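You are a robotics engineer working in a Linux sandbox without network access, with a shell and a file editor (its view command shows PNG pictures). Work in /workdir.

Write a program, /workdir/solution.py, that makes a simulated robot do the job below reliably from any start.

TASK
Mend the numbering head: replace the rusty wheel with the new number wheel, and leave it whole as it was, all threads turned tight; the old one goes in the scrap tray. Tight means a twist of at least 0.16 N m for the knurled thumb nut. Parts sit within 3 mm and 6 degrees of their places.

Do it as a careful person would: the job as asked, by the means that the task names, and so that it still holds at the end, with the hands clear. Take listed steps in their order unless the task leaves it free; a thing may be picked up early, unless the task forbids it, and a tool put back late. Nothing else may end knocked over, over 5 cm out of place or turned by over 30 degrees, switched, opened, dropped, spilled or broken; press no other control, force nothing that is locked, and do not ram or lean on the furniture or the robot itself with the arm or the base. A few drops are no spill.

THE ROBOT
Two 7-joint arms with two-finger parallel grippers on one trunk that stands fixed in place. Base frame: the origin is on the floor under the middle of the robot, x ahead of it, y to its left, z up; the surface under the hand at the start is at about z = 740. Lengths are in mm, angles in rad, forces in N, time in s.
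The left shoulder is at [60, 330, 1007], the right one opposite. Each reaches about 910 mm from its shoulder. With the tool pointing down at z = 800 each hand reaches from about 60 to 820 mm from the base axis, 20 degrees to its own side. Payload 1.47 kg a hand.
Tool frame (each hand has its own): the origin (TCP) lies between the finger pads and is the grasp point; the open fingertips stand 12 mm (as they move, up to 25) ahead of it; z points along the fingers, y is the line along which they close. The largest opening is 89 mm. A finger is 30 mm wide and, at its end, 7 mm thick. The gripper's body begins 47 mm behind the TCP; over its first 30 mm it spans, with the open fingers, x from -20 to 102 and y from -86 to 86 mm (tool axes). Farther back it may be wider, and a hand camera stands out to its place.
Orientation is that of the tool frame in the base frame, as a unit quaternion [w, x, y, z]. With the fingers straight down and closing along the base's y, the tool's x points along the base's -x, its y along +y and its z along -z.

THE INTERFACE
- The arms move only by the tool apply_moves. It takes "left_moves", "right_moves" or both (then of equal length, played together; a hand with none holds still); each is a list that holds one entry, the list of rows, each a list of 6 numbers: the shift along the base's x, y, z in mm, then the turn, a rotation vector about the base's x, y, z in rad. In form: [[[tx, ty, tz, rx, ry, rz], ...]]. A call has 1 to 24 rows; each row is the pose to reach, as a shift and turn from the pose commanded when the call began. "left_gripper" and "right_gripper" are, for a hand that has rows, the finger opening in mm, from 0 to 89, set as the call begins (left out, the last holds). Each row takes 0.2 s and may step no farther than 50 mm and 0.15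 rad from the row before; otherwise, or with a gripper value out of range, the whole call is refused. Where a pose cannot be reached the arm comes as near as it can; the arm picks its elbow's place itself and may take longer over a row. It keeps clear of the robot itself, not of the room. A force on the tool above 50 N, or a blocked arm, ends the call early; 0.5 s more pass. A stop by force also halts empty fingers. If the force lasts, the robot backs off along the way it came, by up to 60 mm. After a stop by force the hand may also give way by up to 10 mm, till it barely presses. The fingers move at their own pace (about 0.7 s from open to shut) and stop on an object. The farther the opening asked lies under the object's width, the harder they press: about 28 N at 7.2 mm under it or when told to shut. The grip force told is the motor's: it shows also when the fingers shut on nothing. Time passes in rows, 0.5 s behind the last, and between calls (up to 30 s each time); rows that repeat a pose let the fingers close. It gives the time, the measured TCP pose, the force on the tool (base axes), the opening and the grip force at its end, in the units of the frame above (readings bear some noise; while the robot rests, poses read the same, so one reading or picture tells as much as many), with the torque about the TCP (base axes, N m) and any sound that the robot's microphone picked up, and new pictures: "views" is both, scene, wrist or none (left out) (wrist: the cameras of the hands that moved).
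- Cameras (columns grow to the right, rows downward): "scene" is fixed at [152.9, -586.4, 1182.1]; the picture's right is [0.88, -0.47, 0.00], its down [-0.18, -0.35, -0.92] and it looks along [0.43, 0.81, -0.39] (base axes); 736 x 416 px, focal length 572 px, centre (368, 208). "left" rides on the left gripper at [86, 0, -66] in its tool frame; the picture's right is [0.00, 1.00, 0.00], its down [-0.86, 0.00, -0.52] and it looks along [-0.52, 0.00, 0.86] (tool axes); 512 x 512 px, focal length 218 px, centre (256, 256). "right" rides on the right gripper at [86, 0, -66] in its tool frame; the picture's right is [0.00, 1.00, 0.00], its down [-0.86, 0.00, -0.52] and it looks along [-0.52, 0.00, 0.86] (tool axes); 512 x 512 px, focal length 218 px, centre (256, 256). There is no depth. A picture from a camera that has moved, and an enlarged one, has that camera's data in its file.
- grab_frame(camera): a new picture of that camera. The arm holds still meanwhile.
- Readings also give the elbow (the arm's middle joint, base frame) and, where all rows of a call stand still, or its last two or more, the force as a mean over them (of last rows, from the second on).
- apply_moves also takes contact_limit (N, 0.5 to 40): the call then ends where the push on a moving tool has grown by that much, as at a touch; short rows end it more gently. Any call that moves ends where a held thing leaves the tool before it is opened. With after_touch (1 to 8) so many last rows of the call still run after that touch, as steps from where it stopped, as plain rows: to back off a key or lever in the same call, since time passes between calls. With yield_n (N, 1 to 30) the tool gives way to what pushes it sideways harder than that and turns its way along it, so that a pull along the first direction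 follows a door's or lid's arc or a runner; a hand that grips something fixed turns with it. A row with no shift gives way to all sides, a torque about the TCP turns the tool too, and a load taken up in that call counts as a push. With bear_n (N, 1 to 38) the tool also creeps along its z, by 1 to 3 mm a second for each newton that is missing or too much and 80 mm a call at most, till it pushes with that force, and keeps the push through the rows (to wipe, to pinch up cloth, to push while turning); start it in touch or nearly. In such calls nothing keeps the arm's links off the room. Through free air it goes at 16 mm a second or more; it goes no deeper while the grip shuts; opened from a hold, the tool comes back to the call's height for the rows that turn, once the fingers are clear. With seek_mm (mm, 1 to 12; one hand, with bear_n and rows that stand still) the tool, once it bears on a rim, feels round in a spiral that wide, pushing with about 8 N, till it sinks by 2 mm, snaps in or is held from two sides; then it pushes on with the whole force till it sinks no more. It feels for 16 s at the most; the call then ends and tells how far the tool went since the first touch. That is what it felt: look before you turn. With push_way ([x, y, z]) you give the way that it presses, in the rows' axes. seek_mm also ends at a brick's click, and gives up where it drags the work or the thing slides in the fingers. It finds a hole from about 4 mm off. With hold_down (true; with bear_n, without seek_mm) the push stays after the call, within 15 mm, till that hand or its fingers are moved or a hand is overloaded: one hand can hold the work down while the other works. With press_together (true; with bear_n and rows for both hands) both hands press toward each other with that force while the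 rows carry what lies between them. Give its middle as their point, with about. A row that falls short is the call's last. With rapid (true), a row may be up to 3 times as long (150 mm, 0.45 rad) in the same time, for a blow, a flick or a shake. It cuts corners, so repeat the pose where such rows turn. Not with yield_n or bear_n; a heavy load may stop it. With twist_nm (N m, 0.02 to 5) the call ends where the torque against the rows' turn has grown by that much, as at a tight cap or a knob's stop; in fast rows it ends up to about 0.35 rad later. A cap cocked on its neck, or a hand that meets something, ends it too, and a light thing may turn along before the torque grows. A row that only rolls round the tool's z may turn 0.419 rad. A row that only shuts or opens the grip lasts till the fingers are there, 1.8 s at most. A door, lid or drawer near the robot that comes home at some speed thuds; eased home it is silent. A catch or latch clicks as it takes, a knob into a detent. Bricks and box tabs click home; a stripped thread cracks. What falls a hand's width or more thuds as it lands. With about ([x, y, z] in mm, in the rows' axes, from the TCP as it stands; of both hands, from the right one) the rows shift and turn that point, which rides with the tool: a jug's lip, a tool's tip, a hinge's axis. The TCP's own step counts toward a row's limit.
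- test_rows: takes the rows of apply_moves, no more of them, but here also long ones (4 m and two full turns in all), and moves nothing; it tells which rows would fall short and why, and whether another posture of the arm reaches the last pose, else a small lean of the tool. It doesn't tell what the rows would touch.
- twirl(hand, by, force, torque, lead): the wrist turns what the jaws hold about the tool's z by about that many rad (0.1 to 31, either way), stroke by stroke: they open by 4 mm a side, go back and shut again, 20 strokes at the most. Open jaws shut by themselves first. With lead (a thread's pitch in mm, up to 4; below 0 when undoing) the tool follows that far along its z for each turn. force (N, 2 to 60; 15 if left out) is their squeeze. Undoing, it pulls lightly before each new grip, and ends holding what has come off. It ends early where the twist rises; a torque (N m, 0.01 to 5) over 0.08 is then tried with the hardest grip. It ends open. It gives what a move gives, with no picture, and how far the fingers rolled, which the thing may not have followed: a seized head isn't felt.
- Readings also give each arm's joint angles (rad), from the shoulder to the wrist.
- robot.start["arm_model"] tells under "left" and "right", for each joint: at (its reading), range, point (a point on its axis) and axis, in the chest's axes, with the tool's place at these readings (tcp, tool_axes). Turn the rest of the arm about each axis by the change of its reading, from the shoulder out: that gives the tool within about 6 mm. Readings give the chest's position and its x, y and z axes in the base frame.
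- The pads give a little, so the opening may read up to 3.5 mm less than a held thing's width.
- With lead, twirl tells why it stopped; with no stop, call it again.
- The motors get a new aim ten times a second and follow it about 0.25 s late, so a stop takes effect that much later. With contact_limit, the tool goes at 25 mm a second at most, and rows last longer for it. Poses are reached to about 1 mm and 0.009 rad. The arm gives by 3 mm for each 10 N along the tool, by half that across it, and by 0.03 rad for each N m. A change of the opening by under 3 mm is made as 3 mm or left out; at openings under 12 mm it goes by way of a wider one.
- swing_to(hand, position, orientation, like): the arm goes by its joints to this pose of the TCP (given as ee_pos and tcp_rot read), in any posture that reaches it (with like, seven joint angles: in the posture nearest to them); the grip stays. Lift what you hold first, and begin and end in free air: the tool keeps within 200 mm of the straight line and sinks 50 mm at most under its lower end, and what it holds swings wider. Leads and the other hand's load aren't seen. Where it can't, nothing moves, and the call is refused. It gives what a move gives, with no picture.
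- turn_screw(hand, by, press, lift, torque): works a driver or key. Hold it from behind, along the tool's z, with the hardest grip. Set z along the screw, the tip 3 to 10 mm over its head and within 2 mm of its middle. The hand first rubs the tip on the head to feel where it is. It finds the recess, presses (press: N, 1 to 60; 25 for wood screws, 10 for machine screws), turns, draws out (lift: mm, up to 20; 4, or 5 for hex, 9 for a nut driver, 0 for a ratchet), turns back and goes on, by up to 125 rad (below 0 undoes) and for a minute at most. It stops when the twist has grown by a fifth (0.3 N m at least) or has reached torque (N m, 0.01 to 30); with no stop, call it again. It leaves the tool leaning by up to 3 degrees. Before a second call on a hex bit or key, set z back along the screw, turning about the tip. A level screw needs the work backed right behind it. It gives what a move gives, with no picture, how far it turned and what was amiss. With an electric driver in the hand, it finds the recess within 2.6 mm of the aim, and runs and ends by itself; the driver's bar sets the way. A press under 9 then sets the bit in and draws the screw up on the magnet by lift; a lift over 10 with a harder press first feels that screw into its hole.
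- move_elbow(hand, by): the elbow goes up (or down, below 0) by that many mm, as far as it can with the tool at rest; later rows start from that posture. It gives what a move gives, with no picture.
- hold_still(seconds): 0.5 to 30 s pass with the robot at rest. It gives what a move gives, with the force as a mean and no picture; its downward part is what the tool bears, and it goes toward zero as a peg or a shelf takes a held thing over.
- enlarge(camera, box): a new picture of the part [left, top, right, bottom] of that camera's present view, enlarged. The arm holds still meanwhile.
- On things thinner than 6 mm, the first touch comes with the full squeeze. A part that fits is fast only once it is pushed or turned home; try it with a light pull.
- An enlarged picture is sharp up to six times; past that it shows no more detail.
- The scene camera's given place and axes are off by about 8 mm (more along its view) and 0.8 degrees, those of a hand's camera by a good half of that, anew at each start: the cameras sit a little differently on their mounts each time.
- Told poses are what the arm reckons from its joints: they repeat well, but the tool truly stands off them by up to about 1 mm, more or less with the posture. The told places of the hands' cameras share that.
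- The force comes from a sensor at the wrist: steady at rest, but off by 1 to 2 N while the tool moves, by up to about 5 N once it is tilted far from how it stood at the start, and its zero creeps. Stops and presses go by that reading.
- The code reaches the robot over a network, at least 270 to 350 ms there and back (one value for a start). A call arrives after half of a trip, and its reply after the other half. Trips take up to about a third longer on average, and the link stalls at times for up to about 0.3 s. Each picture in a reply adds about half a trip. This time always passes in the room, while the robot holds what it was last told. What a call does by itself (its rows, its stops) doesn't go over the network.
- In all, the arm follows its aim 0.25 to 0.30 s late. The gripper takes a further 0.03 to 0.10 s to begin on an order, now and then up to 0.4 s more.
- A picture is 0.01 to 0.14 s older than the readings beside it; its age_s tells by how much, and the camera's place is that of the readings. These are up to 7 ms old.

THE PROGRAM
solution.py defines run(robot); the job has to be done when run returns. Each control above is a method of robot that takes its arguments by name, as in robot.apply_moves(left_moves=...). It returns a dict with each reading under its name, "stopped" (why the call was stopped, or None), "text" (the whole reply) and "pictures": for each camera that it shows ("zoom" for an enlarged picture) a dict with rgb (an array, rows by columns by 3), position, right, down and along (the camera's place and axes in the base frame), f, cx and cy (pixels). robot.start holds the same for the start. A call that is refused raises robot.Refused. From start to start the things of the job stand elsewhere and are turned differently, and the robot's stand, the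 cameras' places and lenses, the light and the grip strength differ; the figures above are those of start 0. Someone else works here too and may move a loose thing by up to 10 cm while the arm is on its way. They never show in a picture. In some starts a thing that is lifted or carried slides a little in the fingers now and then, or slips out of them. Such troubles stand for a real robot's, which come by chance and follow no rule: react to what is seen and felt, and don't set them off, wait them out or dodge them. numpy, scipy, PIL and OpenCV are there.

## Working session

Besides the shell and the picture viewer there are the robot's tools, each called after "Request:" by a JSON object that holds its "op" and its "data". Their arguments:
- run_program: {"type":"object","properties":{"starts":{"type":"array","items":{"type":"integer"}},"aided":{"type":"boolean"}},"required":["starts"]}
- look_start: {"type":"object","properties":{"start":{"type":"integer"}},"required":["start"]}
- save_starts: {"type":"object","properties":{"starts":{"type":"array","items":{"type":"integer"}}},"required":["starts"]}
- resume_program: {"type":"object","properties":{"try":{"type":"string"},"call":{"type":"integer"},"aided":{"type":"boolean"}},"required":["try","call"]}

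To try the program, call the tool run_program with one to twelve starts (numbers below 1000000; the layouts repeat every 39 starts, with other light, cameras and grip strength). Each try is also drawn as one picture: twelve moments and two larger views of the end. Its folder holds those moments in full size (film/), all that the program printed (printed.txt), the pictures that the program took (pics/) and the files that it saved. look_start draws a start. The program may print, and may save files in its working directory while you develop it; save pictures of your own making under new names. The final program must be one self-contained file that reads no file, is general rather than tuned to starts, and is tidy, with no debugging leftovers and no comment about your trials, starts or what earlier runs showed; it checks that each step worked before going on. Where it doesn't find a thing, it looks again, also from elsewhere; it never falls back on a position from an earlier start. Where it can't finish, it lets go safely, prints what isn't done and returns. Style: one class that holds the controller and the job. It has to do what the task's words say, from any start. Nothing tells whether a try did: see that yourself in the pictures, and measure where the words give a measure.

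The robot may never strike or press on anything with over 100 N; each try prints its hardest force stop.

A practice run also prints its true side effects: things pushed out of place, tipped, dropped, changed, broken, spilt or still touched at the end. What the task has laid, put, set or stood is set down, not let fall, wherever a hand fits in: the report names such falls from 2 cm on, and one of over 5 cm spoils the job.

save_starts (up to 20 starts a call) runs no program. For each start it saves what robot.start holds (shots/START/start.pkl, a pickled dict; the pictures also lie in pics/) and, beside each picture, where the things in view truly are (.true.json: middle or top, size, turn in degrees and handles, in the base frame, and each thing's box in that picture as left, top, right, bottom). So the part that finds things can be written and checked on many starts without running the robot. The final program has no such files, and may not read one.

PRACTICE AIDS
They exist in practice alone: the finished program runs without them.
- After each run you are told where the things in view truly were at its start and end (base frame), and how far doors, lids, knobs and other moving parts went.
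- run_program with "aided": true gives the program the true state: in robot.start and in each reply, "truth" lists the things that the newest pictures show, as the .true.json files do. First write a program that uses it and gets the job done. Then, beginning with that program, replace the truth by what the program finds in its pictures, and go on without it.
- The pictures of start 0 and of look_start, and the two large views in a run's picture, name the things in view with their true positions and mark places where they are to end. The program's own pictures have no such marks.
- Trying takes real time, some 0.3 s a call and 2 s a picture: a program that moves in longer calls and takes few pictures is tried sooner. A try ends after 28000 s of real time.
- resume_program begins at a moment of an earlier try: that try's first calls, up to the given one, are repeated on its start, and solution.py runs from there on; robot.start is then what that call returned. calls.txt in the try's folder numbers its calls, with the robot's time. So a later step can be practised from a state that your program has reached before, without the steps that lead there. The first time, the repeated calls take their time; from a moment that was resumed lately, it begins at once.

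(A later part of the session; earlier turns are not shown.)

```bash
cd /workdir; mkdir -p data/r && for s in 11 3 28; do mkdir -p data/r/009_$s; cp runs/009_start$s/{log.txt,views.pkl} data/r/009_$s/; done; ls -la runs/009_start11; cut -c1-210 runs/009_start11/log.txt | sed -n 1,150p
```

```text
total 7404
drwxr-xr-x  4 agent agent    4096 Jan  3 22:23 .
drwxr-xr-x 17 agent agent    4096 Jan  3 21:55 ..
-rw-r--r--  1 agent agent    7427 Jan  1  1970 calls.txt
drwxr-xr-x  2 agent agent    4096 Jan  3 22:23 film
-rw-r--r--  1 agent agent 1319647 Jan  1  1970 film.png
-rw-r--r--  1 agent agent   45372 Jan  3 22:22 log.txt
drwxr-xr-x  2 agent agent    4096 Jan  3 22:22 pics
-rw-r--r--  1 agent agent     219 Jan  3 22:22 printed.txt
-rw-r--r--  1 agent agent   64524 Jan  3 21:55 solution.py
-rw-r--r--  1 agent agent 6108756 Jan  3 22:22 views.pkl
1 2s r survey>cross [520.1 -210.0 1079.3 y0.1 t0.1,-0.1] aim[-0.1  0.   0.6] F[0.3 0.  0.3] M-0.01 o88.8 j-2.89 
2 7s l survey>cross [434.5 334.9 1095.0 y-160.0 t0.1,-0.1] aim[-0.  -0.3 -0.1] F[-0.4  0.4  0.1] M0.0 o88.8 j0.26 
3 12s l survey>cross [503.1 234.1 1082.9 y40.0 t0.3,0.1] aim[-0.2  0.7  0.1] F[0.  0.2 0.1] M0.0 o88.8 j-2.24 
4 14s l survey>cross [520.1 210.0 1079.8 y0.1 t-0.2,-0.0] aim[-0.1 -0.   0.2] F[-0.2  0.2 -0.2] M0.01 o88.8 j-2.89 
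5   LOOK p0 l survey
6   LOOK p1 r survey
7   LOOK p2 l survey>sight
8   LOOK p3 l survey>sight>look_at
    FIT p3 HEAD q0.99 n4 [613.0 414.4 743.8 y90.1 t-0.1,-0.3]
9   LOOK p4 l survey>sight
10   LOOK p5 l survey>sight>look_at
11   LOOK p6 l survey>sight
12   LOOK p7 l survey>sight>look_at ('new numbe', [560.0, 86.0, 746.0], 13.0, 0)
    FIT p7 WHEEL q0.93 n21 [558.3 82.3 743.3 y30.1 t-0.1,-0.1]
13 22s l calibrate>picture_head>rest>cross [329.4 430.2 1100.1 y51.4 t0.0,-0.1] aim[ 0.5 -0.2 -0.1] F[-0.3  0.  -0.3] M0.01 o88.8 j-2.54 
14 25s r calibrate>picture_head>cross [471.6 223.0 956.6 y36.5 t0.1,-0.1] aim[-0.5  0.3 -1.4] F[0.3 0.  1.2] M0.0 o88.8 j-2.82 
15   LOOK p8 r calibrate>picture_head ('numbering', [612.0, 427.0, 796.0], 1.0, 0) ('number wh', [612.0, 419.0, 790.0], 1.0, 0) ('number wh', [612.0, 419.0, 802.0], 1.0, 0)
    FIT p8 HEAD q0.90 n28 [617.2 418.8 742.9 y90.7 t0.5,0.1]
16 31s r calibrate>picture_head>rest>cross [330.6 -429.5 1100.0 y-51.5 t-0.2,-0.2] aim[-0.5 -0.4 -0. ] F[ 0.  -0.1  0.1] M0.0 o88.8 j-2.28 
17 34s l calibrate>picture_head>cross [612.5 413.7 904.3 y90.3 t0.0,0.0] aim[0.5 0.6 0.6] F[-0.4  0.1  0.3] M0.0 o88.8 j-1.70 
18   LOOK p9 l calibrate>picture_head ('numbering', [612.0, 427.0, 796.0], 1.0, 0) ('number wh', [612.0, 419.0, 790.0], 1.0, 0) ('number wh', [612.0, 419.0, 802.0], 1.0, 0)
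    FIT p9 HEAD q0.98 n4 [615.1 417.6 742.6 y90.2 t0.1,-0.1]
19 37s l calibrate>picture_head>cross [612.8 414.4 904.8 y153.2 t-0.0,-0.1] aim[ 0.2 -0.   0.2] F[-0.2 -0.1 -0.2] M0.0 o88.8 j-0.65 
20   LOOK p10 l calibrate>picture_head ('numbering', [612.0, 427.0, 796.0], 1.0, 0) ('number wh', [612.0, 419.0, 790.0], 1.0, 0) ('number wh', [612.0, 419.0, 802.0], 1.0, 0)
    FIT p10 HEAD q0.94 n4 [614.8 420.8 742.8 y90.1 t0.3,0.1]
21 40s l calibrate>picture_head>cross [612.7 414.6 905.2 y-143.7 t0.0,-0.1] aim[ 0.3 -0.2 -0.2] F[ 0.  -0.2  0.1] M0.01 o88.8 j0.41 
22   LOOK p11 l calibrate>picture_head ('numbering', [612.0, 427.0, 796.0], 1.0, 0) ('number wh', [612.0, 419.0, 790.0], 1.0, 0) ('number wh', [612.0, 419.0, 802.0], 1.0, 0)
    FIT p11 HEAD q0.17 n28 None
== CAL True 3 left ['[2.0 0.1 3.0 y0.1 t0.1,0.1]', '[4.8 -2.8 -0.3 y-0.2 t0.2,-0.3]'] [612.6 418.9 740.0 y0.0 t0.0,0.0]
23 43s l feel_height>feel_height>cross [612.7 419.2 905.2 y-143.9 t-0.1,-0.1] aim[-0.1 -0.3 -0.2] F[ 0.1 -0.2 -0.1] M0.0 o0.0 j0.40 
24 44s l feel_height>feel_height>wait [612.7 419.2 905.3 y-143.9 t-0.1,-0.1] aim[-0.1 -0.2 -0.2] F[ 0.1 -0.1 -0.2] M0.0 o0.0 j0.40 
25 47s l feel_height>feel_height [613.0 418.3 882.5 y-143.9 t-0.1,-0.1] aim[-0.4  0.6  0. ] F[ 0.2  0.3 -0.1] M0.01 o0.0 j0.40 CONTACT
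26 48s l feel_height>feel_height [612.7 418.3 882.5 y-143.9 t-0.0,-0.3] aim[-0.1  0.5 -1.3] F[ 0.9 -0.3  2.7] M0.01 o0.0 j0.40 
27 49s l feel_height>feel_height>rise [612.4 419.1 904.7 y-143.9 t-0.0,-0.3] aim[ 0.1 -0.2  0.3] F[ 0.3 -0.1 -0.2] M0.01 o0.0 j0.40 
== TABLE 740.10
28 53s l list_parts>cross [612.4 419.2 904.1 y90.0 t0.0,0.0] aim[ 0.2 -0.2  0.8] F[ 0.2  0.  -0.3] M0.02 o55.6 j-1.71 
29   LOOK p12 l list_parts ('numbering', [612.0, 427.0, 796.0], 1.0, 0) ('number wh', [612.0, 419.0, 802.0], 1.0, 0) ('rusty whe', [612.0, 419.0, 814.0], 1.0, 0)
== TAKE thumb nut real 60
30 55s l see_on_shaft>cross [612.5 418.9 904.4 y90.2 t0.0,-0.2] aim[0.1 0.  0.6] F[ 0.1  0.  -0.2] M0.01 o55.6 j-1.71 
31   LOOK p13 l see_on_shaft>see_head ('numbering', [612.0, 427.0, 796.0], 1.0, 0) ('number wh', [612.0, 419.0, 778.0], 1.0, 0) ('number wh', [612.0, 419.0, 790.0], 1.0, 0) ('number wh', [612.0, 419.0, 802.0], 
    FIT p13 STAND q1.00 n1 [612.4 419.1 739.7 y90.2 t0.1,0.0]
32   LOOK p14 l see_on_shaft>look_at ('knurled t', [612.0, 419.0, 849.0], 1.0, 0)
    FIT p14 NUT q1.00 n4 [612.4 418.5 841.0 y90.2 t0.2,0.1]
33 59s l unscrew>cross [612.3 419.0 904.9 y28.6 t-0.1,-0.1] aim[ 0.1 -0.1  0.2] F[ 0.2  0.  -0.3] M0.01 o43.6 j-2.74 
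34 61s l unscrew>grip>lower [612.8 418.5 869.3 y28.8 t-0.1,-0.1] aim[-0.3  0.3  0.6] F[ 0.4  0.  -0.2] M0.01 o43.6 j-2.73 
35 62s l unscrew>grip>wait [612.5 419.3 870.3 y28.8 t0.0,-0.1] aim[ 0.  -0.4 -0.4] F[-1.2  1.6  0.3] M0.01 o28.8 j-2.73 
36 66s l unscrew>roll [612.5 419.0 871.4 y-10.6 t-0.0,-0.2] aim[ 0.  -0.1 -0.3] F[-0.1  0.7 -0.5] M0.01 o28.0 j2.56 
37 68s l unscrew>is_loose [612.5 419.0 871.4 y-10.6 t-0.0,-0.2] aim[-0.  -0.1  2. ] F[ 1.3  0.6 -5.1] M0.02 o28.0 j2.56 
38 69s l unscrew>is_loose [612.5 419.0 871.4 y-10.7 t-0.0,-0.3] aim[ 0.  -0.1 -0.5] F[-0.9 -0.3 -0.4] M0.02 o28.0 j2.56 
39 73s l unscrew>wind_back>roll [612.5 419.2 871.5 y28.5 t-0.0,-0.4] aim[ 0.  -0.3 -0.5] F[ 0.   0.1 -0.5] M0.0 o39.2 j-2.74 
40 75s l unscrew>wait [612.3 419.3 871.3 y28.8 t0.1,-0.2] aim[ 0.2 -0.4 -0.3] F[-0.6  0.9 -0.1] M0.0 o28.8 j-2.73 
41 79s l unscrew>roll [612.4 419.2 872.2 y-10.3 t-0.1,-0.1] aim[ 0.1 -0.2 -0. ] F[ 0.   0.5 -0.4] M0.0 o28.8 j2.56 
42 80s l unscrew>is_loose [612.4 419.2 872.2 y-10.4 t-0.1,-0.1] aim[ 0.  -0.2  2.3] F[ 1.7  0.3 -5.4] M0.03 o28.8 j2.56 
43 81s l unscrew>is_loose [612.4 419.2 872.2 y-10.4 t-0.1,-0.1] aim[ 0.1 -0.2 -0.2] F[-0.7 -0.4 -0.1] M0.02 o28.8 j2.56 
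44 86s l unscrew>wind_back>roll [612.4 418.7 871.3 y28.7 t-0.1,-0.0] aim[0.  0.3 0.6] F[ 0.2  0.2 -0.2] M0.01 o38.8 j-2.72 
45 87s l unscrew>wait [612.2 419.2 871.6 y28.7 t0.0,-0.0] aim[ 0.2 -0.2  0.3] F[-1.2  2.   0.3] M0.01 o28.8 j-2.72 
46 91s l unscrew>roll [611.9 419.1 872.6 y-10.6 t-0.0,-0.2] aim[ 0.5 -0.1  0.4] F[-0.2  0.7 -0.6] M0.01 o28.8 j2.57 
47 93s l unscrew>is_loose [611.9 419.1 872.6 y-10.6 t-0.0,-0.2] aim[ 0.4 -0.1  2.6] F[ 1.4  0.4 -5.3] M0.04 o28.8 j2.57 
48 94s l unscrew>is_loose [611.9 419.1 872.6 y-10.6 t-0.0,-0.2] aim[ 0.4 -0.1  0.1] F[-1.  -0.3 -0.5] M0.04 o28.8 j2.57 
49 98s l unscrew>wind_back>roll [612.2 419.4 872.3 y28.7 t-0.2,-0.2] aim[ 0.1 -0.4  0.4] F[ 0.3 -0.2 -0.3] M0.01 o39.6 j-2.74 
50 99s l unscrew>wait [612.3 419.4 872.6 y28.6 t-0.1,-0.3] aim[-0.  -0.4  0.1] F[-1.   1.6  0.3] M0.0 o28.0 j-2.74 
51 103s l unscrew>roll [612.6 419.1 874.0 y-10.3 t-0.0,-0.0] aim[-0.3 -0.1 -0.2] F[ 0.5  1.  -0.4] M0.01 o28.0 j2.57 
52 104s l unscrew>is_loose [612.6 419.1 874.0 y-10.4 t-0.0,-0.0] aim[-0.3 -0.1  2.1] F[ 1.5  0.6 -5. ] M0.03 o28.0 j2.57 
53 106s l unscrew>is_loose [612.6 419.1 874.0 y-10.4 t-0.0,-0.0] aim[-0.2 -0.1 -0.3] F[-0.8 -0.4 -0.3] M0.03 o28.0 j2.57 
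54 110s l unscrew>wind_back>roll [612.8 417.9 873.5 y28.7 t-0.1,-0.1] aim[-0.4  1.   0.2] F[ 0.2  0.1 -0.2] M0.01 o39.2 j-2.72 
55 111s l unscrew>wind_back [612.5 418.4 874.5 y28.8 t-0.2,-0.2] aim[-0.   0.4 -0.1] F[ 0.   0.  -0.5] M0.0 o39.2 j-2.72 
56 112s l unscrew>wait [612.2 419.2 874.7 y29.0 t-0.1,-0.1] aim[ 0.3 -0.4 -0.3] F[-1.1  1.5  0. ] M0.02 o28.8 j-2.72 
57 116s l unscrew>roll [612.4 419.2 876.0 y-10.2 t-0.1,-0.1] aim[ 0.  -0.3 -0.4] F[0.1 0.8 0. ] M0.0 o28.8 j2.58 
58 117s l unscrew>is_loose [612.4 419.2 876.0 y-10.3 t-0.1,-0.1] aim[ 0.  -0.3  2. ] F[ 1.8  0.6 -4.8] M0.04 o28.8 j2.58 
59 118s l unscrew>is_loose [612.4 419.2 876.0 y-10.3 t-0.1,-0.1] aim[ 0.  -0.3 -0.4] F[-0.8 -0.2 -1.3] M0.03 o28.8 j2.58 
60 123s l unscrew>wind_back>roll [612.7 418.8 875.7 y28.7 t-0.1,-0.1] aim[-0.3  0.1 -0.1] F[ 0.2  0.1 -0.1] M0.02 o38.8 j-2.73 
61 124s l unscrew>wait [612.4 419.3 875.6 y28.9 t0.0,-0.1] aim[ 0.1 -0.4  0. ] F[-1.4  2.1  0.2] M0.03 o28.8 j-2.73 
62 128s l unscrew>roll [612.4 419.1 876.6 y-10.3 t-0.0,-0.1] aim[ 0.1 -0.2  0.1] F[ 0.   1.  -0.2] M-0.01 o28.8 j2.57 
63 130s l unscrew>is_loose [612.4 419.1 876.6 y-10.3 t-0.0,-0.1] aim[ 0.  -0.2  2.4] F[ 1.7  0.8 -4.9] M0.04 o28.8 j2.57 
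64 131s l unscrew>is_loose [612.4 419.1 876.6 y-10.4 t-0.0,-0.1] aim[ 0.  -0.2 -0. ] F[-1.1  0.3 -0.4] M0.04 o28.8 j2.57 
65 135s l unscrew>wind_back>roll [612.4 419.0 877.1 y28.5 t-0.1,-0.3] aim[ 0.  -0.1 -0.5] F[ 0.   0.1 -0.3] M0.01 o39.2 j-2.73 
66 136s l unscrew>wait [612.3 419.4 876.4 y28.8 t-0.1,-0.1] aim[ 0.1 -0.4  0.2] F[ 0.1  0.3 -0.5] M0.0 o28.4 j-2.73 
67 140s l unscrew>roll [612.5 418.8 877.3 y-10.3 t-0.0,-0.1] aim[-0.1  0.2  0.4] F[ 0.1  0.6 -0.5] M0.02 o28.4 j2.58 
68 142s l unscrew>is_loose [613.0 418.7 879.8 y-10.4 t-0.0,-0.1] aim[-0.5  0.2  0.3] F[ 0.   0.1 -0.8] M0.02 o28.4 j2.58 
69 143s l draw_off [612.7 418.4 885.8 y-10.4 t-0.0,-0.1] aim[-0.2  0.5  0.3] F[ 0.1  0.3 -0.9] M0.01 o28.4 j2.58 
70 144s l draw_off>rise [612.0 418.4 904.7 y-10.4 t-0.1,-0.1] aim[0.4 0.4 0.4] F[ 0.3  0.1 -1.1] M0.01 o28.4 j2.60 
71   LOOK p15 l park>park>see_held>look_at ('knurled t', [612.0, 419.0, 885.0], 67.0, 0)
    FIT p15 NUT q0.93 n14 [612.5 418.5 875.4 y175.3 t-0.0,-0.9]
72 147s l park>park>set_down>cross [464.0 419.3 904.4 y-18.5 t0.1,0.9] aim[0.  0.5 0.7] F[ 0.2  0.1 -1. ] M0.01 o28.4 j2.69 
73 148s l park>park>set_down [463.7 420.4 800.9 y-18.5 t0.1,0.9] aim[ 0.3 -0.5  0.5] F[ 0.4  0.2 -1. ] M0.01 o28.4 j2.48 
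74 151s l park>park>set_down>lower [464.4 420.4 768.6 y-18.5 t0.1,0.9] aim[-0.4 -0.5  0.2] F[ 0.3  0.6 -0.6] M0.01 o28.0 j2.36 CONTACT
75 152s l park>park>set_down>let_go>wait [464.4 420.3 768.6 y-18.5 t0.1,0.9] aim[-0.3 -0.3  0.2] F[ 0.4  0.3 -0.4] M0.01 o40.4 j2.36 
76 155s l park>park>set_down>rise [464.1 419.4 905.4 y-18.5 t0.1,0.9] aim[-0.   0.4 -0.2] F[ 0.2  0.3 -0.7] M0.0 o40.4 j2.70 
== park True
== TAKE end plate real 419
77 160s l see_on_shaft>cross [562.9 419.8 905.2 y-174.0 t0.1,0.2] aim[ 0.1 -0.5 -0. ] F[ 0.2  0.3 -0.7] M0.02 o56.4 j-0.20 
78 162s l see_on_shaft>cross [613.0 418.7 904.7 y108.2 t0.1,-0.1] aim[-0.5  0.1  0.4] F[ 0.1  0.7 -0.5] M0.0 o56.4 j-1.54 
79   LOOK p16 l see_on_shaft>see_head ('numbering', [612.0, 427.0, 796.0], 1.0, 0) ('number wh', [612.0, 419.0, 778.0], 1.0, 0) ('number wh', [612.0, 419.0, 790.0], 1.0, 0) ('number wh', [612.0, 419.0, 802.0], 
    FIT p16 STAND q0.99 n1 [612.3 419.2 739.5 y90.2 t0.1,0.1]
80   LOOK p17 l see_on_shaft>look_at ('end plate', [612.0, 434.0, 836.0], 1.0, 1)
    FIT p17 PLATE q0.66 n42 [612.9 417.9 833.4 y90.4 t-1.6,0.5]
81 166s l cross [612.6 432.3 905.2 y90.4 t0.1,0.1] aim[ 0.2  0.5 -0.1] F[ 0.2  0.1 -0.3] M0.02 o51.2 j-1.86 
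82 167s l  [613.0 432.6 880.1 y90.6 t0.1,0.1] aim[-0.2  0.2  0. ] F[ 0.8  0.5 -0.6] M0.01 o51.2 j-1.87 
83 168s l grip>lower [612.9 432.8 858.3 y90.6 t0.1,0.1] aim[-0.1  0.1  0.6] F[ 0.4  0.3 -0.5] M0.01 o51.2 j-1.87 
84 170s l grip>wait [612.6 433.0 858.5 y90.6 t0.1,0.2] aim[ 0.2 -0.1  0.4] F[-1.3  0.7 -0.2] M-0.01 o36.0 j-1.87 
85 172s l draw_off [612.4 432.6 882.2 y90.6 t0.1,0.1] aim[0.4 0.2 0.3] F[ 0.5  0.5 -1.8] M0.0 o36.0 j-1.86 
86 173s l draw_off>rise [612.3 433.0 904.4 y90.6 t0.1,0.1] aim[ 0.4 -0.2  0.7] F[ 0.5  0.6 -1.7] M0.01 o36.0 j-1.85 
87   LOOK p18 l park>park>see_held>look_at ('end plate', [613.0, 434.0, 882.0], 1.0, 1)
    FIT p18 PLATE q0.88 n14 [612.9 419.1 877.4 y90.1 t-0.3,-0.3]
88 175s l park>park>set_down>cross [587.7 286.2 904.2 y73.7 t0.4,0.4] aim[-0.1 -0.8  0.9] F[ 0.4  1.  -1.9] M0.02 o36.0 j-1.82 
89 177s l park>park>set_down [587.7 285.1 799.2 y73.7 t0.2,0.3] aim[-0.1  0.2  0. ] F[ 0.2  0.5 -1.9] M0.02 o36.0 j-1.88 
90 180s l park>park>set_down>lower [588.0 285.8 769.5 y73.7 t0.3,0.4] aim[-0.4 -0.5  0.5] F[ 0.5  0.3 -1.8] M0.01 o36.0 j-1.89 CONTACT
91 181s l park>park>set_down>lower [588.7 285.6 769.0 y73.7 t0.4,0.3] aim[-1.1 -0.3  0.1] F[ 1.1  0.5 -0.4] M0.0 o36.0 j-1.89 CONTACT
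92 182s l park>park>set_down>let_go>wait [587.8 285.3 769.2 y73.7 t0.4,0.2] aim[-0.2 -0.  -0. ] F[ 0.4  0.5 -0.4] M0.01 o47.2 j-1.88 
93 185s l park>park>set_down>rise [586.9 285.2 904.6 y73.7 t0.5,0.3] aim[0.6 0.1 0.5] F[ 0.1  0.5 -1.1] M0.01 o47.2 j-1.82 
== park True
== TAKE number wheel real 454
94 186s l see_on_shaft>cross [612.9 418.3 904.8 y72.0 t-0.3,-0.0] aim[-0.4  0.6  0.3] F[ 0.6 -0.2 -0.6] M0.01 o56.4 j-2.13 
95   LOOK p19 l see_on_shaft>see_head ('numbering', [612.0, 427.0, 796.0], 1.0, 0) ('number wh', [612.0, 419.0, 778.0], 1.0, 0) ('number wh', [612.0, 419.0, 790.0], 1.0, 0) ('number wh', [612.0, 419.0, 802.0], 
    FIT p19 STAND q0.95 n1 [612.3 418.8 739.5 y90.1 t0.1,0.1]
96   LOOK p20 l see_on_shaft>look_at ('number wh', [612.0, 419.0, 826.0], 1.0, 0)
    FIT p20 WHEEL q0.84 n189 [612.2 418.6 819.5 y90.3 t0.3,0.0]
    READ None None
97 190s l cross [612.5 419.4 904.9 y72.2 t-0.1,-0.1] aim[-0.3 -0.7  0.2] F[ 0.5  0.5 -0.6] M0.01 o56.4 j-2.13 
98 191s l  [612.2 419.1 879.9 y72.2 t-0.1,-0.1] aim[-0.  -0.4  0.2] F[ 0.4  0.5 -0.3] M0.01 o56.4 j-2.15 
99 193s l grip>lower [612.0 418.6 844.6 y72.2 t-0.1,-0.1] aim[0.1 0.  0.4] F[ 0.3  0.3 -0.5] M0.02 o56.4 j-2.16 
100 195s l grip>wait [611.9 418.5 844.7 y72.2 t-0.1,-0.1] aim[0.2 0.1 0.3] F[ 0.4  0.3 -0.5] M0.02 o40.4 j-2.16 
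101 198s l draw_off [612.4 418.3 882.2 y72.2 t-0.2,-0.1] aim[-0.3  0.3  0.4] F[ 0.5  0.4 -1.6] M0.01 o40.4 j-2.14 
102 199s l draw_off>rise [612.3 418.8 903.9 y72.2 t-0.2,0.0] aim[-0.2 -0.2  1.1] F[ 0.5  0.3 -1.4] M0.01 o40.4 j-2.13 
103   LOOK p21 l park>park>see_held>look_at ('number wh', [613.0, 419.0, 887.0], 1.0, 0)
    FIT p21 WHEEL q0.88 n42 [612.7 418.9 880.1 y90.1 t0.1,-0.2]
    READ 0 [612.7 418.9 880.1 y90.1 t0.1,-0.2]
104 202s l park>park>set_down>cross [491.1 307.3 904.2 y60.3 t-0.3,0.1] aim[0.5 0.7 0.9] F[ 0.3  0.5 -1.7] M0.0 o40.4 j-2.04 
105 203s l park>park>set_down [491.9 308.4 796.0 y60.3 t-0.4,0.2] aim[-0.2 -0.3 -0.1] F[ 0.5  0.3 -1.6] M0.03 o40.4 j-2.10 
106 206s l park>park>set_down>lower [492.7 308.3 764.5 y60.3 t-0.4,-0.1] aim[-1.  -0.3  0.1] F[ 0.3  0.6 -0.4] M0.02 o40.4 j-2.13 CONTACT
107 207s l park>park>set_down>lower [493.0 308.3 764.5 y60.3 t-0.4,-0.1] aim[-1.3 -0.3 -0.1] F[0.2 0.5 0.2] M0.01 o40.4 j-2.13 CONTACT
108 209s l park>park>set_down>let_go>wait [491.8 308.7 764.3 y60.3 t-0.1,0.5] aim[-0.1 -0.5  0.1] F[ 0.4  0.4 -0.2] M0.02 o52.0 j-2.12 
109 211s l park>park>set_down>rise [491.8 308.5 905.7 y60.3 t-0.2,0.4] aim[-0.1 -0.3 -0.5] F[ 0.2  0.5 -0.4] M0.01 o52.0 j-2.04 
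== park True
== TAKE rusty wheel real 488
110 213s l see_on_shaft>cross [613.3 418.5 904.7 y72.2 t-0.1,0.3] aim[-0.6  0.1  0.3] F[ 0.1  0.4 -0.2] M0.01 o56.0 j-2.12 
111   LOOK p22 l see_on_shaft>see_head ('numbering', [612.0, 427.0, 796.0], 1.0, 0) ('number wh', [612.0, 419.0, 778.0], 1.0, 0) ('number wh', [612.0, 419.0, 790.0], 1.0, 0) ('number wh', [612.0, 419.0, 802.0],
    FIT p22 STAND q0.95 n1 [612.6 418.9 739.6 y90.1 t0.1,0.1]
112   LOOK p23 l see_on_shaft>look_at ('rusty whe', [612.0, 419.0, 814.0], 1.0, 0)
    FIT p23 RUSTY q0.78 n252 [612.4 418.5 807.7 y126.1 t0.0,0.2]
113 217s l cross [613.0 418.1 905.0 y72.0 t-0.0,0.3] aim[-0.5  0.3  0.1] F[ 0.3  0.3 -0.2] M0.01 o56.0 j-2.12 
114 218s l  [612.9 418.9 880.6 y72.2 t-0.0,0.3] aim[-0.4 -0.4 -0.4] F[ 0.6  0.6 -0.4] M0.02 o56.0 j-2.13 
115 221s l grip>lower [611.8 418.5 833.4 y72.1 t-0.0,0.3] aim[ 0.5 -0.  -0.1] F[ 0.4  0.6 -0.4] M0.01 o56.0 j-2.14 
116 222s l grip>wait [612.3 418.5 833.4 y72.0 t-0.2,-0.1] aim[ 0.  -0.  -0.1] F[ 0.   0.4 -0.4] M0.0 o40.4 j-2.14 
117 225s l draw_off [612.2 418.4 882.6 y72.0 t-0.2,-0.1] aim[0.1 0.1 0.1] F[ 0.3  0.7 -1.3] M0.01 o40.4 j-2.13 
118 226s l draw_off>rise [612.2 418.4 904.7 y72.0 t-0.1,-0.1] aim[0.1 0.1 0.4] F[ 0.7  0.6 -1.7] M0.01 o40.4 j-2.13 
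119 230s l scrap>scrap>cross [559.2 625.6 933.6 y159.7 t0.0,0.2] aim[-0.4 -0.1  0.9] F[ 0.2  0.7 -1.5] M0.01 o40.4 j-1.07 
120   LOOK p24 l scrap>scrap>search>sight
121   LOOK p25 l scrap>scrap>search>sight>look_at ('scrap tra', [549.0, 636.0, 751.0], -76.0, 0)
122 232s l scrap>scrap>cross [547.2 636.3 934.4 y164.6 t0.0,0.2] aim[-0.   0.   0.2] F[ 0.5  0.5 -1.5] M0.0 o40.4 j-1.02 
```

View /workdir/runs/009_start11/film.png

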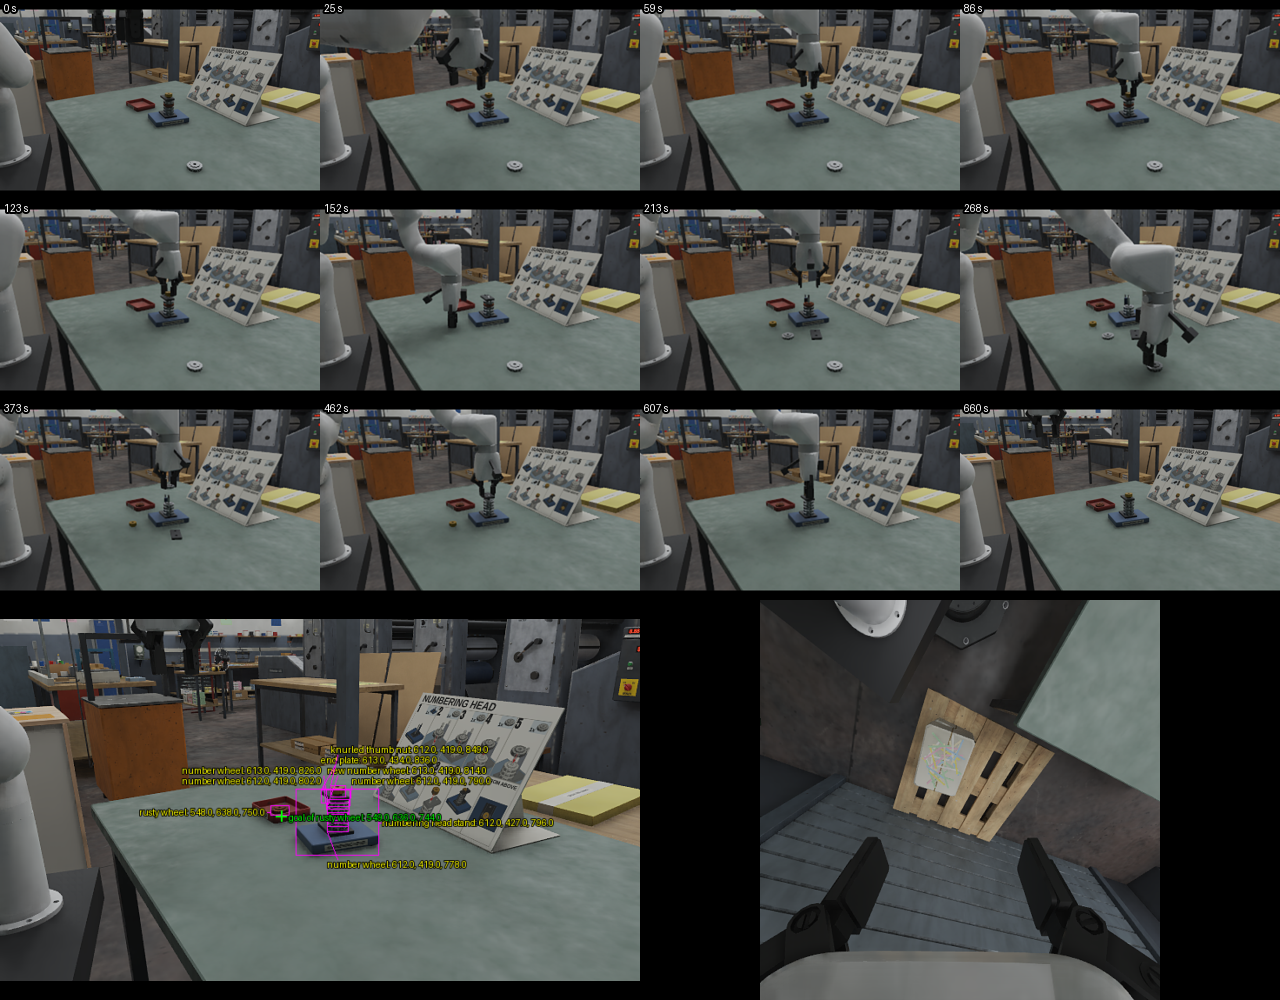

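```bash
cd /workdir && cat > tools/lg.sh <<'E'
#!/bin/bash
# lg.sh file from to : compact log lines
sed -n "$2,$3p" $1 | sed -E "s/\('numbering'.*//; s/(park|mount|scrap|feel_height)>\1/\1/; s/ +/ /g; s/\[ /[/g; s/ \]/]/g" | cut -c1-${4:-200}
E
chmod +x tools/lg.sh; tools/lg.sh runs/009_start11/log.txt 150 300
```

```text
122 232s l scrap>cross [547.2 636.3 934.4 y164.6 t0.0,0.2] aim[-0. 0. 0.2] F[0.5 0.5 -1.5] M0.0 o40.4 j-1.02 
123 LOOK p26 l scrap>search>sight
124 LOOK p27 l scrap>search>sight>look_at ('scrap tra', [549.0, 636.0, 751.0], -76.0, 0)
125 LOOK p28 l scrap>see_held>look_at ('rusty whe', [546.0, 636.0, 915.0], 94.0, 0)
 FIT p28 RUSTY q0.84 n42 [546.6 636.5 908.4 y-176.8 t-0.2,0.5]
126 235s l scrap>set_down>cross [547.8 637.6 905.9 y165.2 t0.1,0.1] aim[0.2 -0.4 -0.7] F[0.8 0.5 -1.3] M0.01 o40.4 j-1.02 
127 237s l scrap>set_down [548.0 637.6 802.3 y165.2 t0.0,0.2] aim[-0. -0.4 -0.1] F[0.7 0.6 -1.2] M0.01 o40.4 j-1.08 
128 240s l scrap>set_down>lower [548.4 638.2 769.3 y165.2 t0.2,0.1] aim[-0.4 -1. 0.2] F[0.5 0.6 -0.6] M0.02 o40.4 j-1.11 CONTACT
129 241s l scrap>set_down>let_go>wait [547.9 637.2 769.3 y164.7 t0.2,0.1] aim[0. -0. 0.2] F[0.3 0.6 -0.4] M0.02 o52.0 j-1.12 
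130 243s l scrap>set_down>rise [547.9 637.1 904.7 y164.7 t0.2,0.1] aim[0. 0. 0.4] F[0.3 0.6 -0.6] M0.0 o52.0 j-1.02 
131 LOOK p29 l scrap>search>sight
132 LOOK p30 l scrap>search>sight>look_at ('rusty whe', [548.0, 638.0, 750.0], 94.0, 0) ('scrap tra', [549.0, 636.0, 751.0], -76.0, 0)
133 LOOK p31 l scrap>search>sight
134 LOOK p32 l scrap>search>sight>look_at ('rusty whe', [548.0, 638.0, 750.0], 94.0, 0) ('scrap tra', [549.0, 636.0, 751.0], -76.0, 0)
 FIT p32 RUSTY q0.96 n3 [547.6 638.2 743.3 y3.0 t-0.1,0.4]
== scrap True
== TAKE new wheel real 533
135 249s l pick_up>cross [558.8 82.2 905.3 y156.3 t0.3,-0.1] aim[-0.4 0.1 -0.1] F[0.1 0.7 -0.6] M0.0 o70.0 j-0.03 
136 LOOK p33 l pick_up>search>sight
137 LOOK p34 l pick_up>search>sight>look_at ('new numbe', [560.0, 86.0, 746.0], 13.0, 0)
 FIT p34 WHEEL q0.89 n21 [560.1 86.0 740.1 y-5.9 t-0.0,0.0]
138 252s l pick_up>cross [559.7 86.1 904.9 y156.3 t0.2,-0.0] aim[0.3 -0.1 0.2] F[0.1 0.6 -0.8] M0.01 o54.8 j-0.04 
139 258s l pick_up>lower [560.4 86.1 785.1 y156.3 t0.2,-0.0] aim[-0.3 -0.1 0.5] F[0.4 0.6 -0.5] M0.01 o54.8 j-0.09 
140 LOOK p35 l pick_up>look_at ('new numbe', [560.0, 86.0, 746.0], 13.0, 0)
 FIT p35 WHEEL q0.94 n3 [560.3 86.0 739.6 y-5.8 t0.0,0.1]
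 READ 2 [560.3 86.0 739.6 y102.2 t0.0,0.1]
141 261s l pick_up>cross>rise [560.5 86.2 905.5 y156.3 t0.2,-0.0] aim[-0.4 -0.2 -0.3] F[0.5 0.4 -0.5] M0.0 o54.8 j-0.04 
142 263s l pick_up>cross [560.2 86.9 904.6 y120.2 t0.1,0.1] aim[0.1 -0.8 0.5] F[0.2 0.6 -0.6] M0.01 o54.8 j-0.64 
143 268s l pick_up>lower [560.3 86.5 785.2 y120.3 t0.1,0.1] aim[-0. -0.4 0.4] F[0.5 0.9 -0.3] M0.02 o54.8 j-0.68 
144 LOOK p36 l pick_up>look_at ('new numbe', [560.0, 86.0, 746.0], 13.0, 0)
 FIT p36 WHEEL q0.98 n3 [560.2 85.5 739.6 y-5.8 t0.1,0.1]
 READ 0 [560.2 85.5 739.6 y102.2 t0.1,0.1]
145 270s l pick_up [559.7 85.3 785.7 y120.3 t0.1,0.1] aim[0.5 0.2 -0.1] F[0.3 0.6 -0.3] M0.01 o54.8 j-0.68 
146 272s l pick_up>grip>lower [560.0 85.2 765.3 y120.3 t0.1,0.1] aim[0.2 0.3 0.3] F[0.4 0.6 -0.4] M0.01 o54.8 j-0.68 
147 274s l pick_up>grip>wait [559.9 85.3 765.5 y120.3 t0.1,0.1] aim[0.2 0.1 0.1] F[0.4 0.5 -0.5] M0.01 o40.4 j-0.68 
148 276s l pick_up>rise [560.0 86.4 904.5 y120.3 t0.1,0.2] aim[0.1 -0.9 0.6] F[0.6 0.4 -1.4] M0.01 o40.4 j-0.64 
149 LOOK p37 l mount>see_held>look_at ('new numbe', [560.0, 87.0, 885.0], 13.0, 0)
 FIT p37 WHEEL q0.83 n42 [560.2 86.7 878.6 y102.1 t0.2,0.2]
 READ 0 [560.2 86.7 878.6 y102.1 t0.2,0.2]
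150 280s l mount>cross [613.3 417.2 904.9 y108.1 t-0.0,0.2] aim[-0.7 1.2 0.2] F[0.4 0.1 -1.5] M0.01 o40.4 j-1.51 
151 LOOK p38 l mount>see_head 
 FIT p38 STAND q0.96 n1 [612.5 419.1 739.6 y90.2 t0.1,0.1]
152 LOOK p39 l mount>see_held>look_at ('new numbe', [613.0, 418.0, 885.0], 1.0, 0)
 FIT p39 WHEEL q0.92 n42 [613.2 417.5 879.2 y90.0 t-0.2,0.2]
 READ 0 [613.2 417.5 879.2 y90.0 t-0.2,0.2]
153 283s l mount [613.3 418.4 882.0 y108.2 t0.1,0.1] aim[-0.6 0.1 0.8] F[0.7 0.6 -1.6] M0.0 o40.4 j-1.52 
154 285s l mount>slide_on [613.0 418.4 875.5 y108.2 t0.1,0.1] aim[-0.3 0.1 0.5] F[0.3 0.5 -1.6] M0.01 o40.4 j-1.52 CONTACT
155 289s l mount>slide_on>jiggle [613.1 418.6 866.2 y108.2 t0.1,0.1] aim[-0.4 -0.1 -1.8] F[-3.4 -0.7 5.9] M0.01 o40.4 j-1.53 
156 290s l mount>slide_on [613.0 418.6 866.2 y108.2 t0.1,0.1] aim[-0.3 -0.1 0.1] F[-0.2 0.4 -0.2] M0.01 o40.4 j-1.53 CONTACT
157 295s l mount>slide_on>jiggle [613.1 418.6 866.2 y108.2 t0.1,0.1] aim[-0.4 -0.1 -1.8] F[-3. 0.1 6.] M0.02 o40.4 j-1.52 
158 296s l mount>slide_on [613.1 418.6 866.1 y108.2 t0.1,0.1] aim[-0.4 -0.1 0.2] F[0.3 0.7 -0.7] M0.01 o40.4 j-1.52 CONTACT
159 300s l mount>slide_on>jiggle [613.1 418.5 866.1 y108.2 t0.1,0.1] aim[-0.4 -0. -1.9] F[-2.9 0.2 6.2] M0.01 o40.4 j-1.52 
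160 301s l mount>slide_on [613.1 418.5 866.1 y108.2 t0.1,0.1] aim[-0.4 -0. 0.2] F[0.6 0.7 -0.8] M0.01 o40.4 j-1.52 CONTACT
161 306s l mount>slide_on>jiggle [613.1 418.5 866.1 y108.2 t0.1,0.1] aim[-0.4 -0. -1.9] F[-3.2 0.1 6.4] M0.01 o40.4 j-1.52 
162 307s l mount>slide_on [613.1 418.5 866.1 y108.2 t0.1,0.1] aim[-0.4 -0. 0.] F[0.3 0.8 -0.1] M0.0 o40.4 j-1.52 CONTACT
163 311s l mount>slide_on>jiggle [613.1 418.5 866.1 y108.2 t0.1,0.1] aim[-0.4 -0. -2.4] F[-3.9 0. 7.9] M0.0 o40.4 j-1.52 
164 313s l mount>slide_on>draw_off [612.9 418.5 878.1 y108.2 t0.1,0.1] aim[-0.2 -0. 1.7] F[0.5 0.4 -1.6] M0.0 o40.4 j-1.51 
165 314s l mount>slide_on>draw_off>rise [612.6 418.6 902.9 y108.2 t0.1,0.1] aim[0.1 -0.1 1.8] F[0.3 0.8 -1.8] M0.0 o40.4 j-1.50 
== SETBACK the new wheel doesn't go down the shaft
== TAKE new wheel real 663
166 LOOK p40 l mount>see_held>look_at ('new numbe', [613.0, 419.0, 884.0], 0.0, 0)
 FIT p40 WHEEL q0.91 n42 [613.0 418.9 877.3 y89.9 t0.2,0.2]
 READ 0 [613.0 418.9 877.3 y89.9 t0.2,0.2]
167 316s l mount>cross [612.6 418.8 903.6 y108.2 t0.1,0.1] aim[-0.4 -0. 1.3] F[0.4 0.6 -1.6] M0.01 o40.4 j-1.50 
168 LOOK p41 l mount>see_head 
 FIT p41 STAND q0.98 n1 [612.5 419.1 739.5 y90.2 t0.1,0.1]
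169 LOOK p42 l mount>see_held>look_at ('new numbe', [613.0, 419.0, 884.0], 0.0, 0)
 FIT p42 WHEEL q0.93 n42 [613.1 419.0 877.6 y90.0 t0.3,0.2]
 READ 0 [613.1 419.0 877.6 y90.0 t0.3,0.2]
170 319s l mount [612.6 418.8 881.8 y108.7 t-0.4,0.2] aim[-0.4 -0. 1.1] F[0.3 0.8 -1.4] M0.0 o40.4 j-1.51 
171 321s l mount>slide_on [612.7 419.0 865.9 y108.7 t-0.4,0.2] aim[-0.5 -0.2 0.1] F[0.2 0.7 -0.2] M0.01 o40.4 j-1.51 CONTACT
172 325s l mount>slide_on>jiggle [612.6 419.0 865.9 y108.7 t-0.5,-0.1] aim[-0.4 -0.2 -1.9] F[-3.1 0.2 6.4] M0.02 o40.4 j-1.51 
173 326s l mount>slide_on [612.5 419.0 865.9 y108.7 t-0.3,0.0] aim[-0.3 -0.2 -0.] F[0.1 0.9 0.1] M0.01 o40.4 j-1.51 CONTACT
174 330s l mount>slide_on>jiggle [612.6 419.0 865.9 y108.7 t-0.4,0.0] aim[-0.4 -0.2 -1.9] F[-3.1 0. 6.4] M0.01 o40.4 j-1.51 
175 332s l mount>slide_on [612.6 419.0 865.9 y108.6 t-0.3,-0.1] aim[-0.4 -0.2 0.1] F[0.2 0.7 -0.3] M0.0 o40.4 j-1.51 CONTACT
176 336s l mount>slide_on>jiggle [612.7 419.0 865.9 y108.7 t-0.4,0.0] aim[-0.5 -0.2 -1.9] F[-3.2 0.1 6.4] M0.0 o40.4 j-1.51 
177 338s l mount>slide_on [612.3 419.0 864.7 y108.7 t-0.3,0.0] aim[-0.1 -0.2 0.4] F[0.5 0.4 -1.3] M0.0 o40.4 j-1.51 CONTACT
178 342s l mount>slide_on>jiggle [612.8 418.8 833.1 y108.7 t-0.2,-0.0] aim[-0.6 -0. -2.1] F[-3.8 -0.5 6.9] M0.04 o40.4 j-1.52 
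179 343s l mount>slide_on [612.8 418.9 833.1 y108.7 t-0.2,-0.0] aim[-0.2 -0. -2.7] F[-4. -0.7 6.8] M0.02 o40.4 j-1.52 
180 345s l mount>let_go>wait [612.7 419.0 833.2 y108.7 t-0.2,-0.1] aim[-0.1 -0.1 -2.1] F[0.6 0.5 -0.2] M0.0 o54.8 j-1.52 
181 347s l mount>see_on_shaft>cross>rise [612.4 418.2 901.4 y108.7 t-0.3,0.0] aim[0.1 0.5 3.] F[0.8 0.5 -0.1] M0.01 o54.8 j-1.49 
182 348s l mount>see_on_shaft>cross [612.5 418.5 902.5 y108.2 t-0.4,-0.1] aim[0.1 0.3 2.2] F[0.7 0.5 -0.3] M0.01 o54.8 j-1.50 
183 LOOK p43 l mount>see_on_shaft>see_head 
 FIT p43 STAND q0.98 n1 [612.4 419.1 739.5 y90.2 t0.1,0.1]
184 LOOK p44 l mount>see_on_shaft>look_at ('new numbe', [613.0, 419.0, 814.0], 1.0, 0)
 FIT p44 WHEEL q0.79 n252 [612.8 419.1 807.8 y126.3 t0.1,0.1]
 READ 0 [612.8 419.1 807.8 y90.3 t0.1,0.1]
== mount True
== TAKE number wheel real 755
185 353s l pick_up>cross [494.2 308.9 903.2 y96.5 t0.1,-0.1] aim[-0.6 -0.6 1.6] F[0.6 0.7 -0.3] M0.0 o70.0 j-1.40 
186 LOOK p45 l pick_up>search>sight
187 LOOK p46 l pick_up>search>sight>look_at ('number wh', [492.0, 309.0, 746.0], -11.0, 0)
 FIT p46 WHEEL q0.93 n21 [492.4 308.6 739.9 y6.0 t0.1,-0.0]
188 356s l pick_up>cross [493.1 309.1 903.2 y95.8 t0.1,-0.1] aim[-0.6 -0.5 1.7] F[0.6 0.5 -0.4] M0.02 o54.8 j-1.41 
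189 361s l pick_up>lower [492.5 309.1 783.6 y95.9 t0.2,0.0] aim[-0.1 -0.5 1.8] F[0.8 0.8 -0.3] M0.0 o54.8 j-1.47 
190 LOOK p47 l pick_up>look_at ('number wh', [492.0, 309.0, 746.0], -11.0, 0)
 FIT p47 WHEEL q0.99 n3 [492.4 308.6 739.7 y6.1 t0.2,0.1]
 READ 0 [492.4 308.6 739.7 y78.1 t0.2,0.1]
191 364s l pick_up [492.4 308.2 784.1 y95.8 t0.1,-0.1] aim[0. 0.3 1.4] F[0.7 1. -0.3] M0.0 o54.8 j-1.46 
192 366s l pick_up>grip>lower [491.8 308.5 764.0 y95.9 t0.1,-0.1] aim[0.6 0. 1.4] F[0.7 0.6 -0.3] M0.01 o54.8 j-1.48 
193 367s l pick_up>grip>wait [491.6 308.5 764.3 y95.8 t0.2,0.0] aim[0.7 0. 1.] F[0.8 0.9 -0.1] M0.0 o40.4 j-1.48 
194 369s l pick_up>rise [491.8 308.7 904.0 y95.9 t0.2,0.0] aim[0.4 -0.2 1.] F[0.5 0.7 -1.5] M0.01 o40.4 j-1.41 
195 LOOK p48 l mount>see_held>look_at ('number wh', [492.0, 309.0, 886.0], -12.0, 0)
 FIT p48 WHEEL q0.90 n42 [491.8 309.0 879.8 y77.9 t0.2,0.1]
 READ 0 [491.8 309.0 879.8 y77.9 t0.2,0.1]
196 373s l mount>cross [612.4 418.1 904.6 y108.1 t-0.3,0.0] aim[0.2 0.5 0.5] F[0.6 0.5 -1.3] M0.01 o40.4 j-1.50 
197 LOOK p49 l mount>see_head 
 FIT p49 STAND q0.98 n1 [612.3 419.1 739.5 y90.2 t0.1,0.1]
198 LOOK p50 l mount>see_held>look_at ('number wh', [612.0, 419.0, 886.0], 1.0, 0)
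 FIT p50 WHEEL q0.93 n42 [612.5 418.4 880.0 y90.2 t-0.2,0.2]
 READ 0 [612.5 418.4 880.0 y90.2 t-0.2,0.2]
199 376s l mount [612.4 418.0 881.2 y108.1 t-0.3,-0.1] aim[-0. 0.5 0.5] F[0.9 0.5 -1.2] M0.0 o40.4 j-1.51 
200 378s l mount>slide_on [612.7 418.3 864.7 y108.2 t-0.2,-0.0] aim[-0.3 0.2 0.] F[0.6 0.9 0.] M0.01 o40.4 j-1.51 CONTACT
201 382s l mount>slide_on>jiggle [612.8 418.3 864.7 y108.1 t-0.1,-0.2] aim[-0.4 0.2 -1.9] F[-1.6 1.4 6.2] M0.0 o40.4 j-1.51 
202 383s l mount>slide_on [612.7 418.3 864.7 y108.2 t-0.2,-0.1] aim[-0.3 0.2 -0.1] F[0.4 0.7 0.2] M0.01 o40.4 j-1.51 CONTACT
203 387s l mount>slide_on>jiggle [612.8 418.3 864.7 y108.2 t-0.1,-0.2] aim[-0.4 0.2 -1.9] F[-1.7 1.4 6.3] M0.0 o40.4 j-1.51 
204 389s l mount>slide_on [612.7 418.3 864.7 y108.2 t-0.2,-0.0] aim[-0.3 0.2 0.] F[0.3 0.9 -0.1] M0.01 o40.4 j-1.51 CONTACT
205 393s l mount>slide_on>jiggle [612.8 418.3 864.7 y108.2 t-0.1,-0.2] aim[-0.4 0.2 -1.8] F[-1.7 1.2 6.] M0.01 o40.4 j-1.51 
206 394s l mount>slide_on [612.8 418.4 864.7 y108.2 t-0.1,-0.2] aim[-0.4 0.1 0.] F[0.7 0.7 0.] M0.0 o40.4 j-1.51 CONTACT
207 398s l mount>slide_on>jiggle [612.8 418.3 864.7 y108.2 t-0.1,-0.2] aim[-0.4 0.2 -2.3] F[-2.7 1. 7.8] M0.01 o40.4 j-1.51 
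208 400s l mount>slide_on [612.8 418.3 864.6 y108.2 t-0.2,-0.0] aim[-0.4 0.2 0.] F[0.5 0.9 -0.1] M0.0 o40.4 j-1.51 CONTACT
209 404s l mount>slide_on>jiggle [612.8 418.3 864.6 y108.2 t-0.1,-0.3] aim[-0.4 0.2 -2.3] F[-2.7 1.4 7.8] M0.01 o40.4 j-1.50 
210 406s l mount>slide_on>draw_off [612.4 419.1 875.6 y108.2 t-0.2,-0.0] aim[-0. -0.4 2.6] F[0.5 0.9 -1.1] M0.0 o40.4 j-1.50 
211 408s l mount>slide_on>draw_off>rise [612.0 418.8 903.2 y108.2 t-0.2,-0.1] aim[0.2 -0.1 1.5] F[0.7 0.9 -1.3] M0.0 o40.4 j-1.49 
== SETBACK the number wheel doesn't go down the shaft
== TAKE number wheel real 893
212 LOOK p51 l mount>see_held>look_at ('number wh', [612.0, 419.0, 885.0], 1.0, 0)
 FIT p51 WHEEL q0.93 n42 [612.5 418.7 878.8 y90.2 t0.1,0.0]
 READ 0 [612.5 418.7 878.8 y90.2 t0.1,0.0]
213 409s l mount>cross [612.1 418.7 903.7 y108.2 t-0.1,-0.2] aim[-0.1 0.3 1.2] F[0.8 0.9 -1.2] M0.02 o40.4 j-1.49 
214 LOOK p52 l mount>see_head 
 FIT p52 STAND q0.94 n1 [612.4 419.2 739.7 y90.2 t0.1,0.1]
215 LOOK p53 l mount>see_held>look_at ('number wh', [612.0, 419.0, 886.0], 1.0, 0)
 FIT p53 WHEEL q0.93 n42 [612.5 418.8 879.4 y90.1 t0.1,0.0]
 READ 0 [612.5 418.8 879.4 y90.1 t0.1,0.0]
216 412s l mount [612.2 419.2 880.6 y108.2 t-0.3,-0.2] aim[-0. -0.2 0.7] F[0.7 0.8 -1.] M0.01 o40.4 j-1.50 
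217 415s l mount>slide_on [612.5 418.7 844.0 y108.2 t-0.3,-0.2] aim[-0.3 0.3 -0.] F[0.7 0.6 0.1] M0.0 o40.4 j-1.51 CONTACT
218 416s l mount>let_go>wait [612.5 418.8 844.0 y108.2 t-0.1,-0.2] aim[-0.3 0.1 -0.] F[1. 0.7 0.1] M0.01 o54.8 j-1.51 
219 418s l mount>see_on_shaft>cross>rise [612.4 419.1 905.0 y108.2 t-0.3,-0.2] aim[-0.2 -0.2 0.1] F[0.7 0.9 -0.2] M0.0 o54.8 j-1.49 
220 419s l mount>see_on_shaft>cross [612.5 418.9 904.5 y108.2 t-0.3,-0.2] aim[0. 0.1 0.5] F[0.8 0.7 -0.4] M0.0 o54.8 j-1.49 
221 LOOK p54 l mount>see_on_shaft>see_head 
 FIT p54 STAND q0.98 n1 [612.3 419.2 739.6 y90.2 t0.1,0.1]
222 LOOK p55 l mount>see_on_shaft>look_at ('number wh', [613.0, 419.0, 826.0], 1.0, 0)
 FIT p55 WHEEL q0.88 n189 [612.7 419.1 819.8 y90.1 t0.1,0.1]
 READ 0 [612.7 419.1 819.8 y90.1 t0.1,0.1]
== mount True
== TAKE end plate real 916
223 423s l pick_up>cross [589.9 287.1 905.1 y73.0 t0.1,0.1] aim[-0.4 -0.5 0.] F[1. 1. -0.3] M0.01 o70.0 j-1.80 
224 LOOK p56 l pick_up>search>sight
225 LOOK p57 l pick_up>search>sight>look_at ('end plate', [589.0, 287.0, 744.0], -16.0, 0)
 FIT p57 PLATE q0.86 n14 [584.3 272.4 741.7 y73.2 t-0.8,0.4]
```

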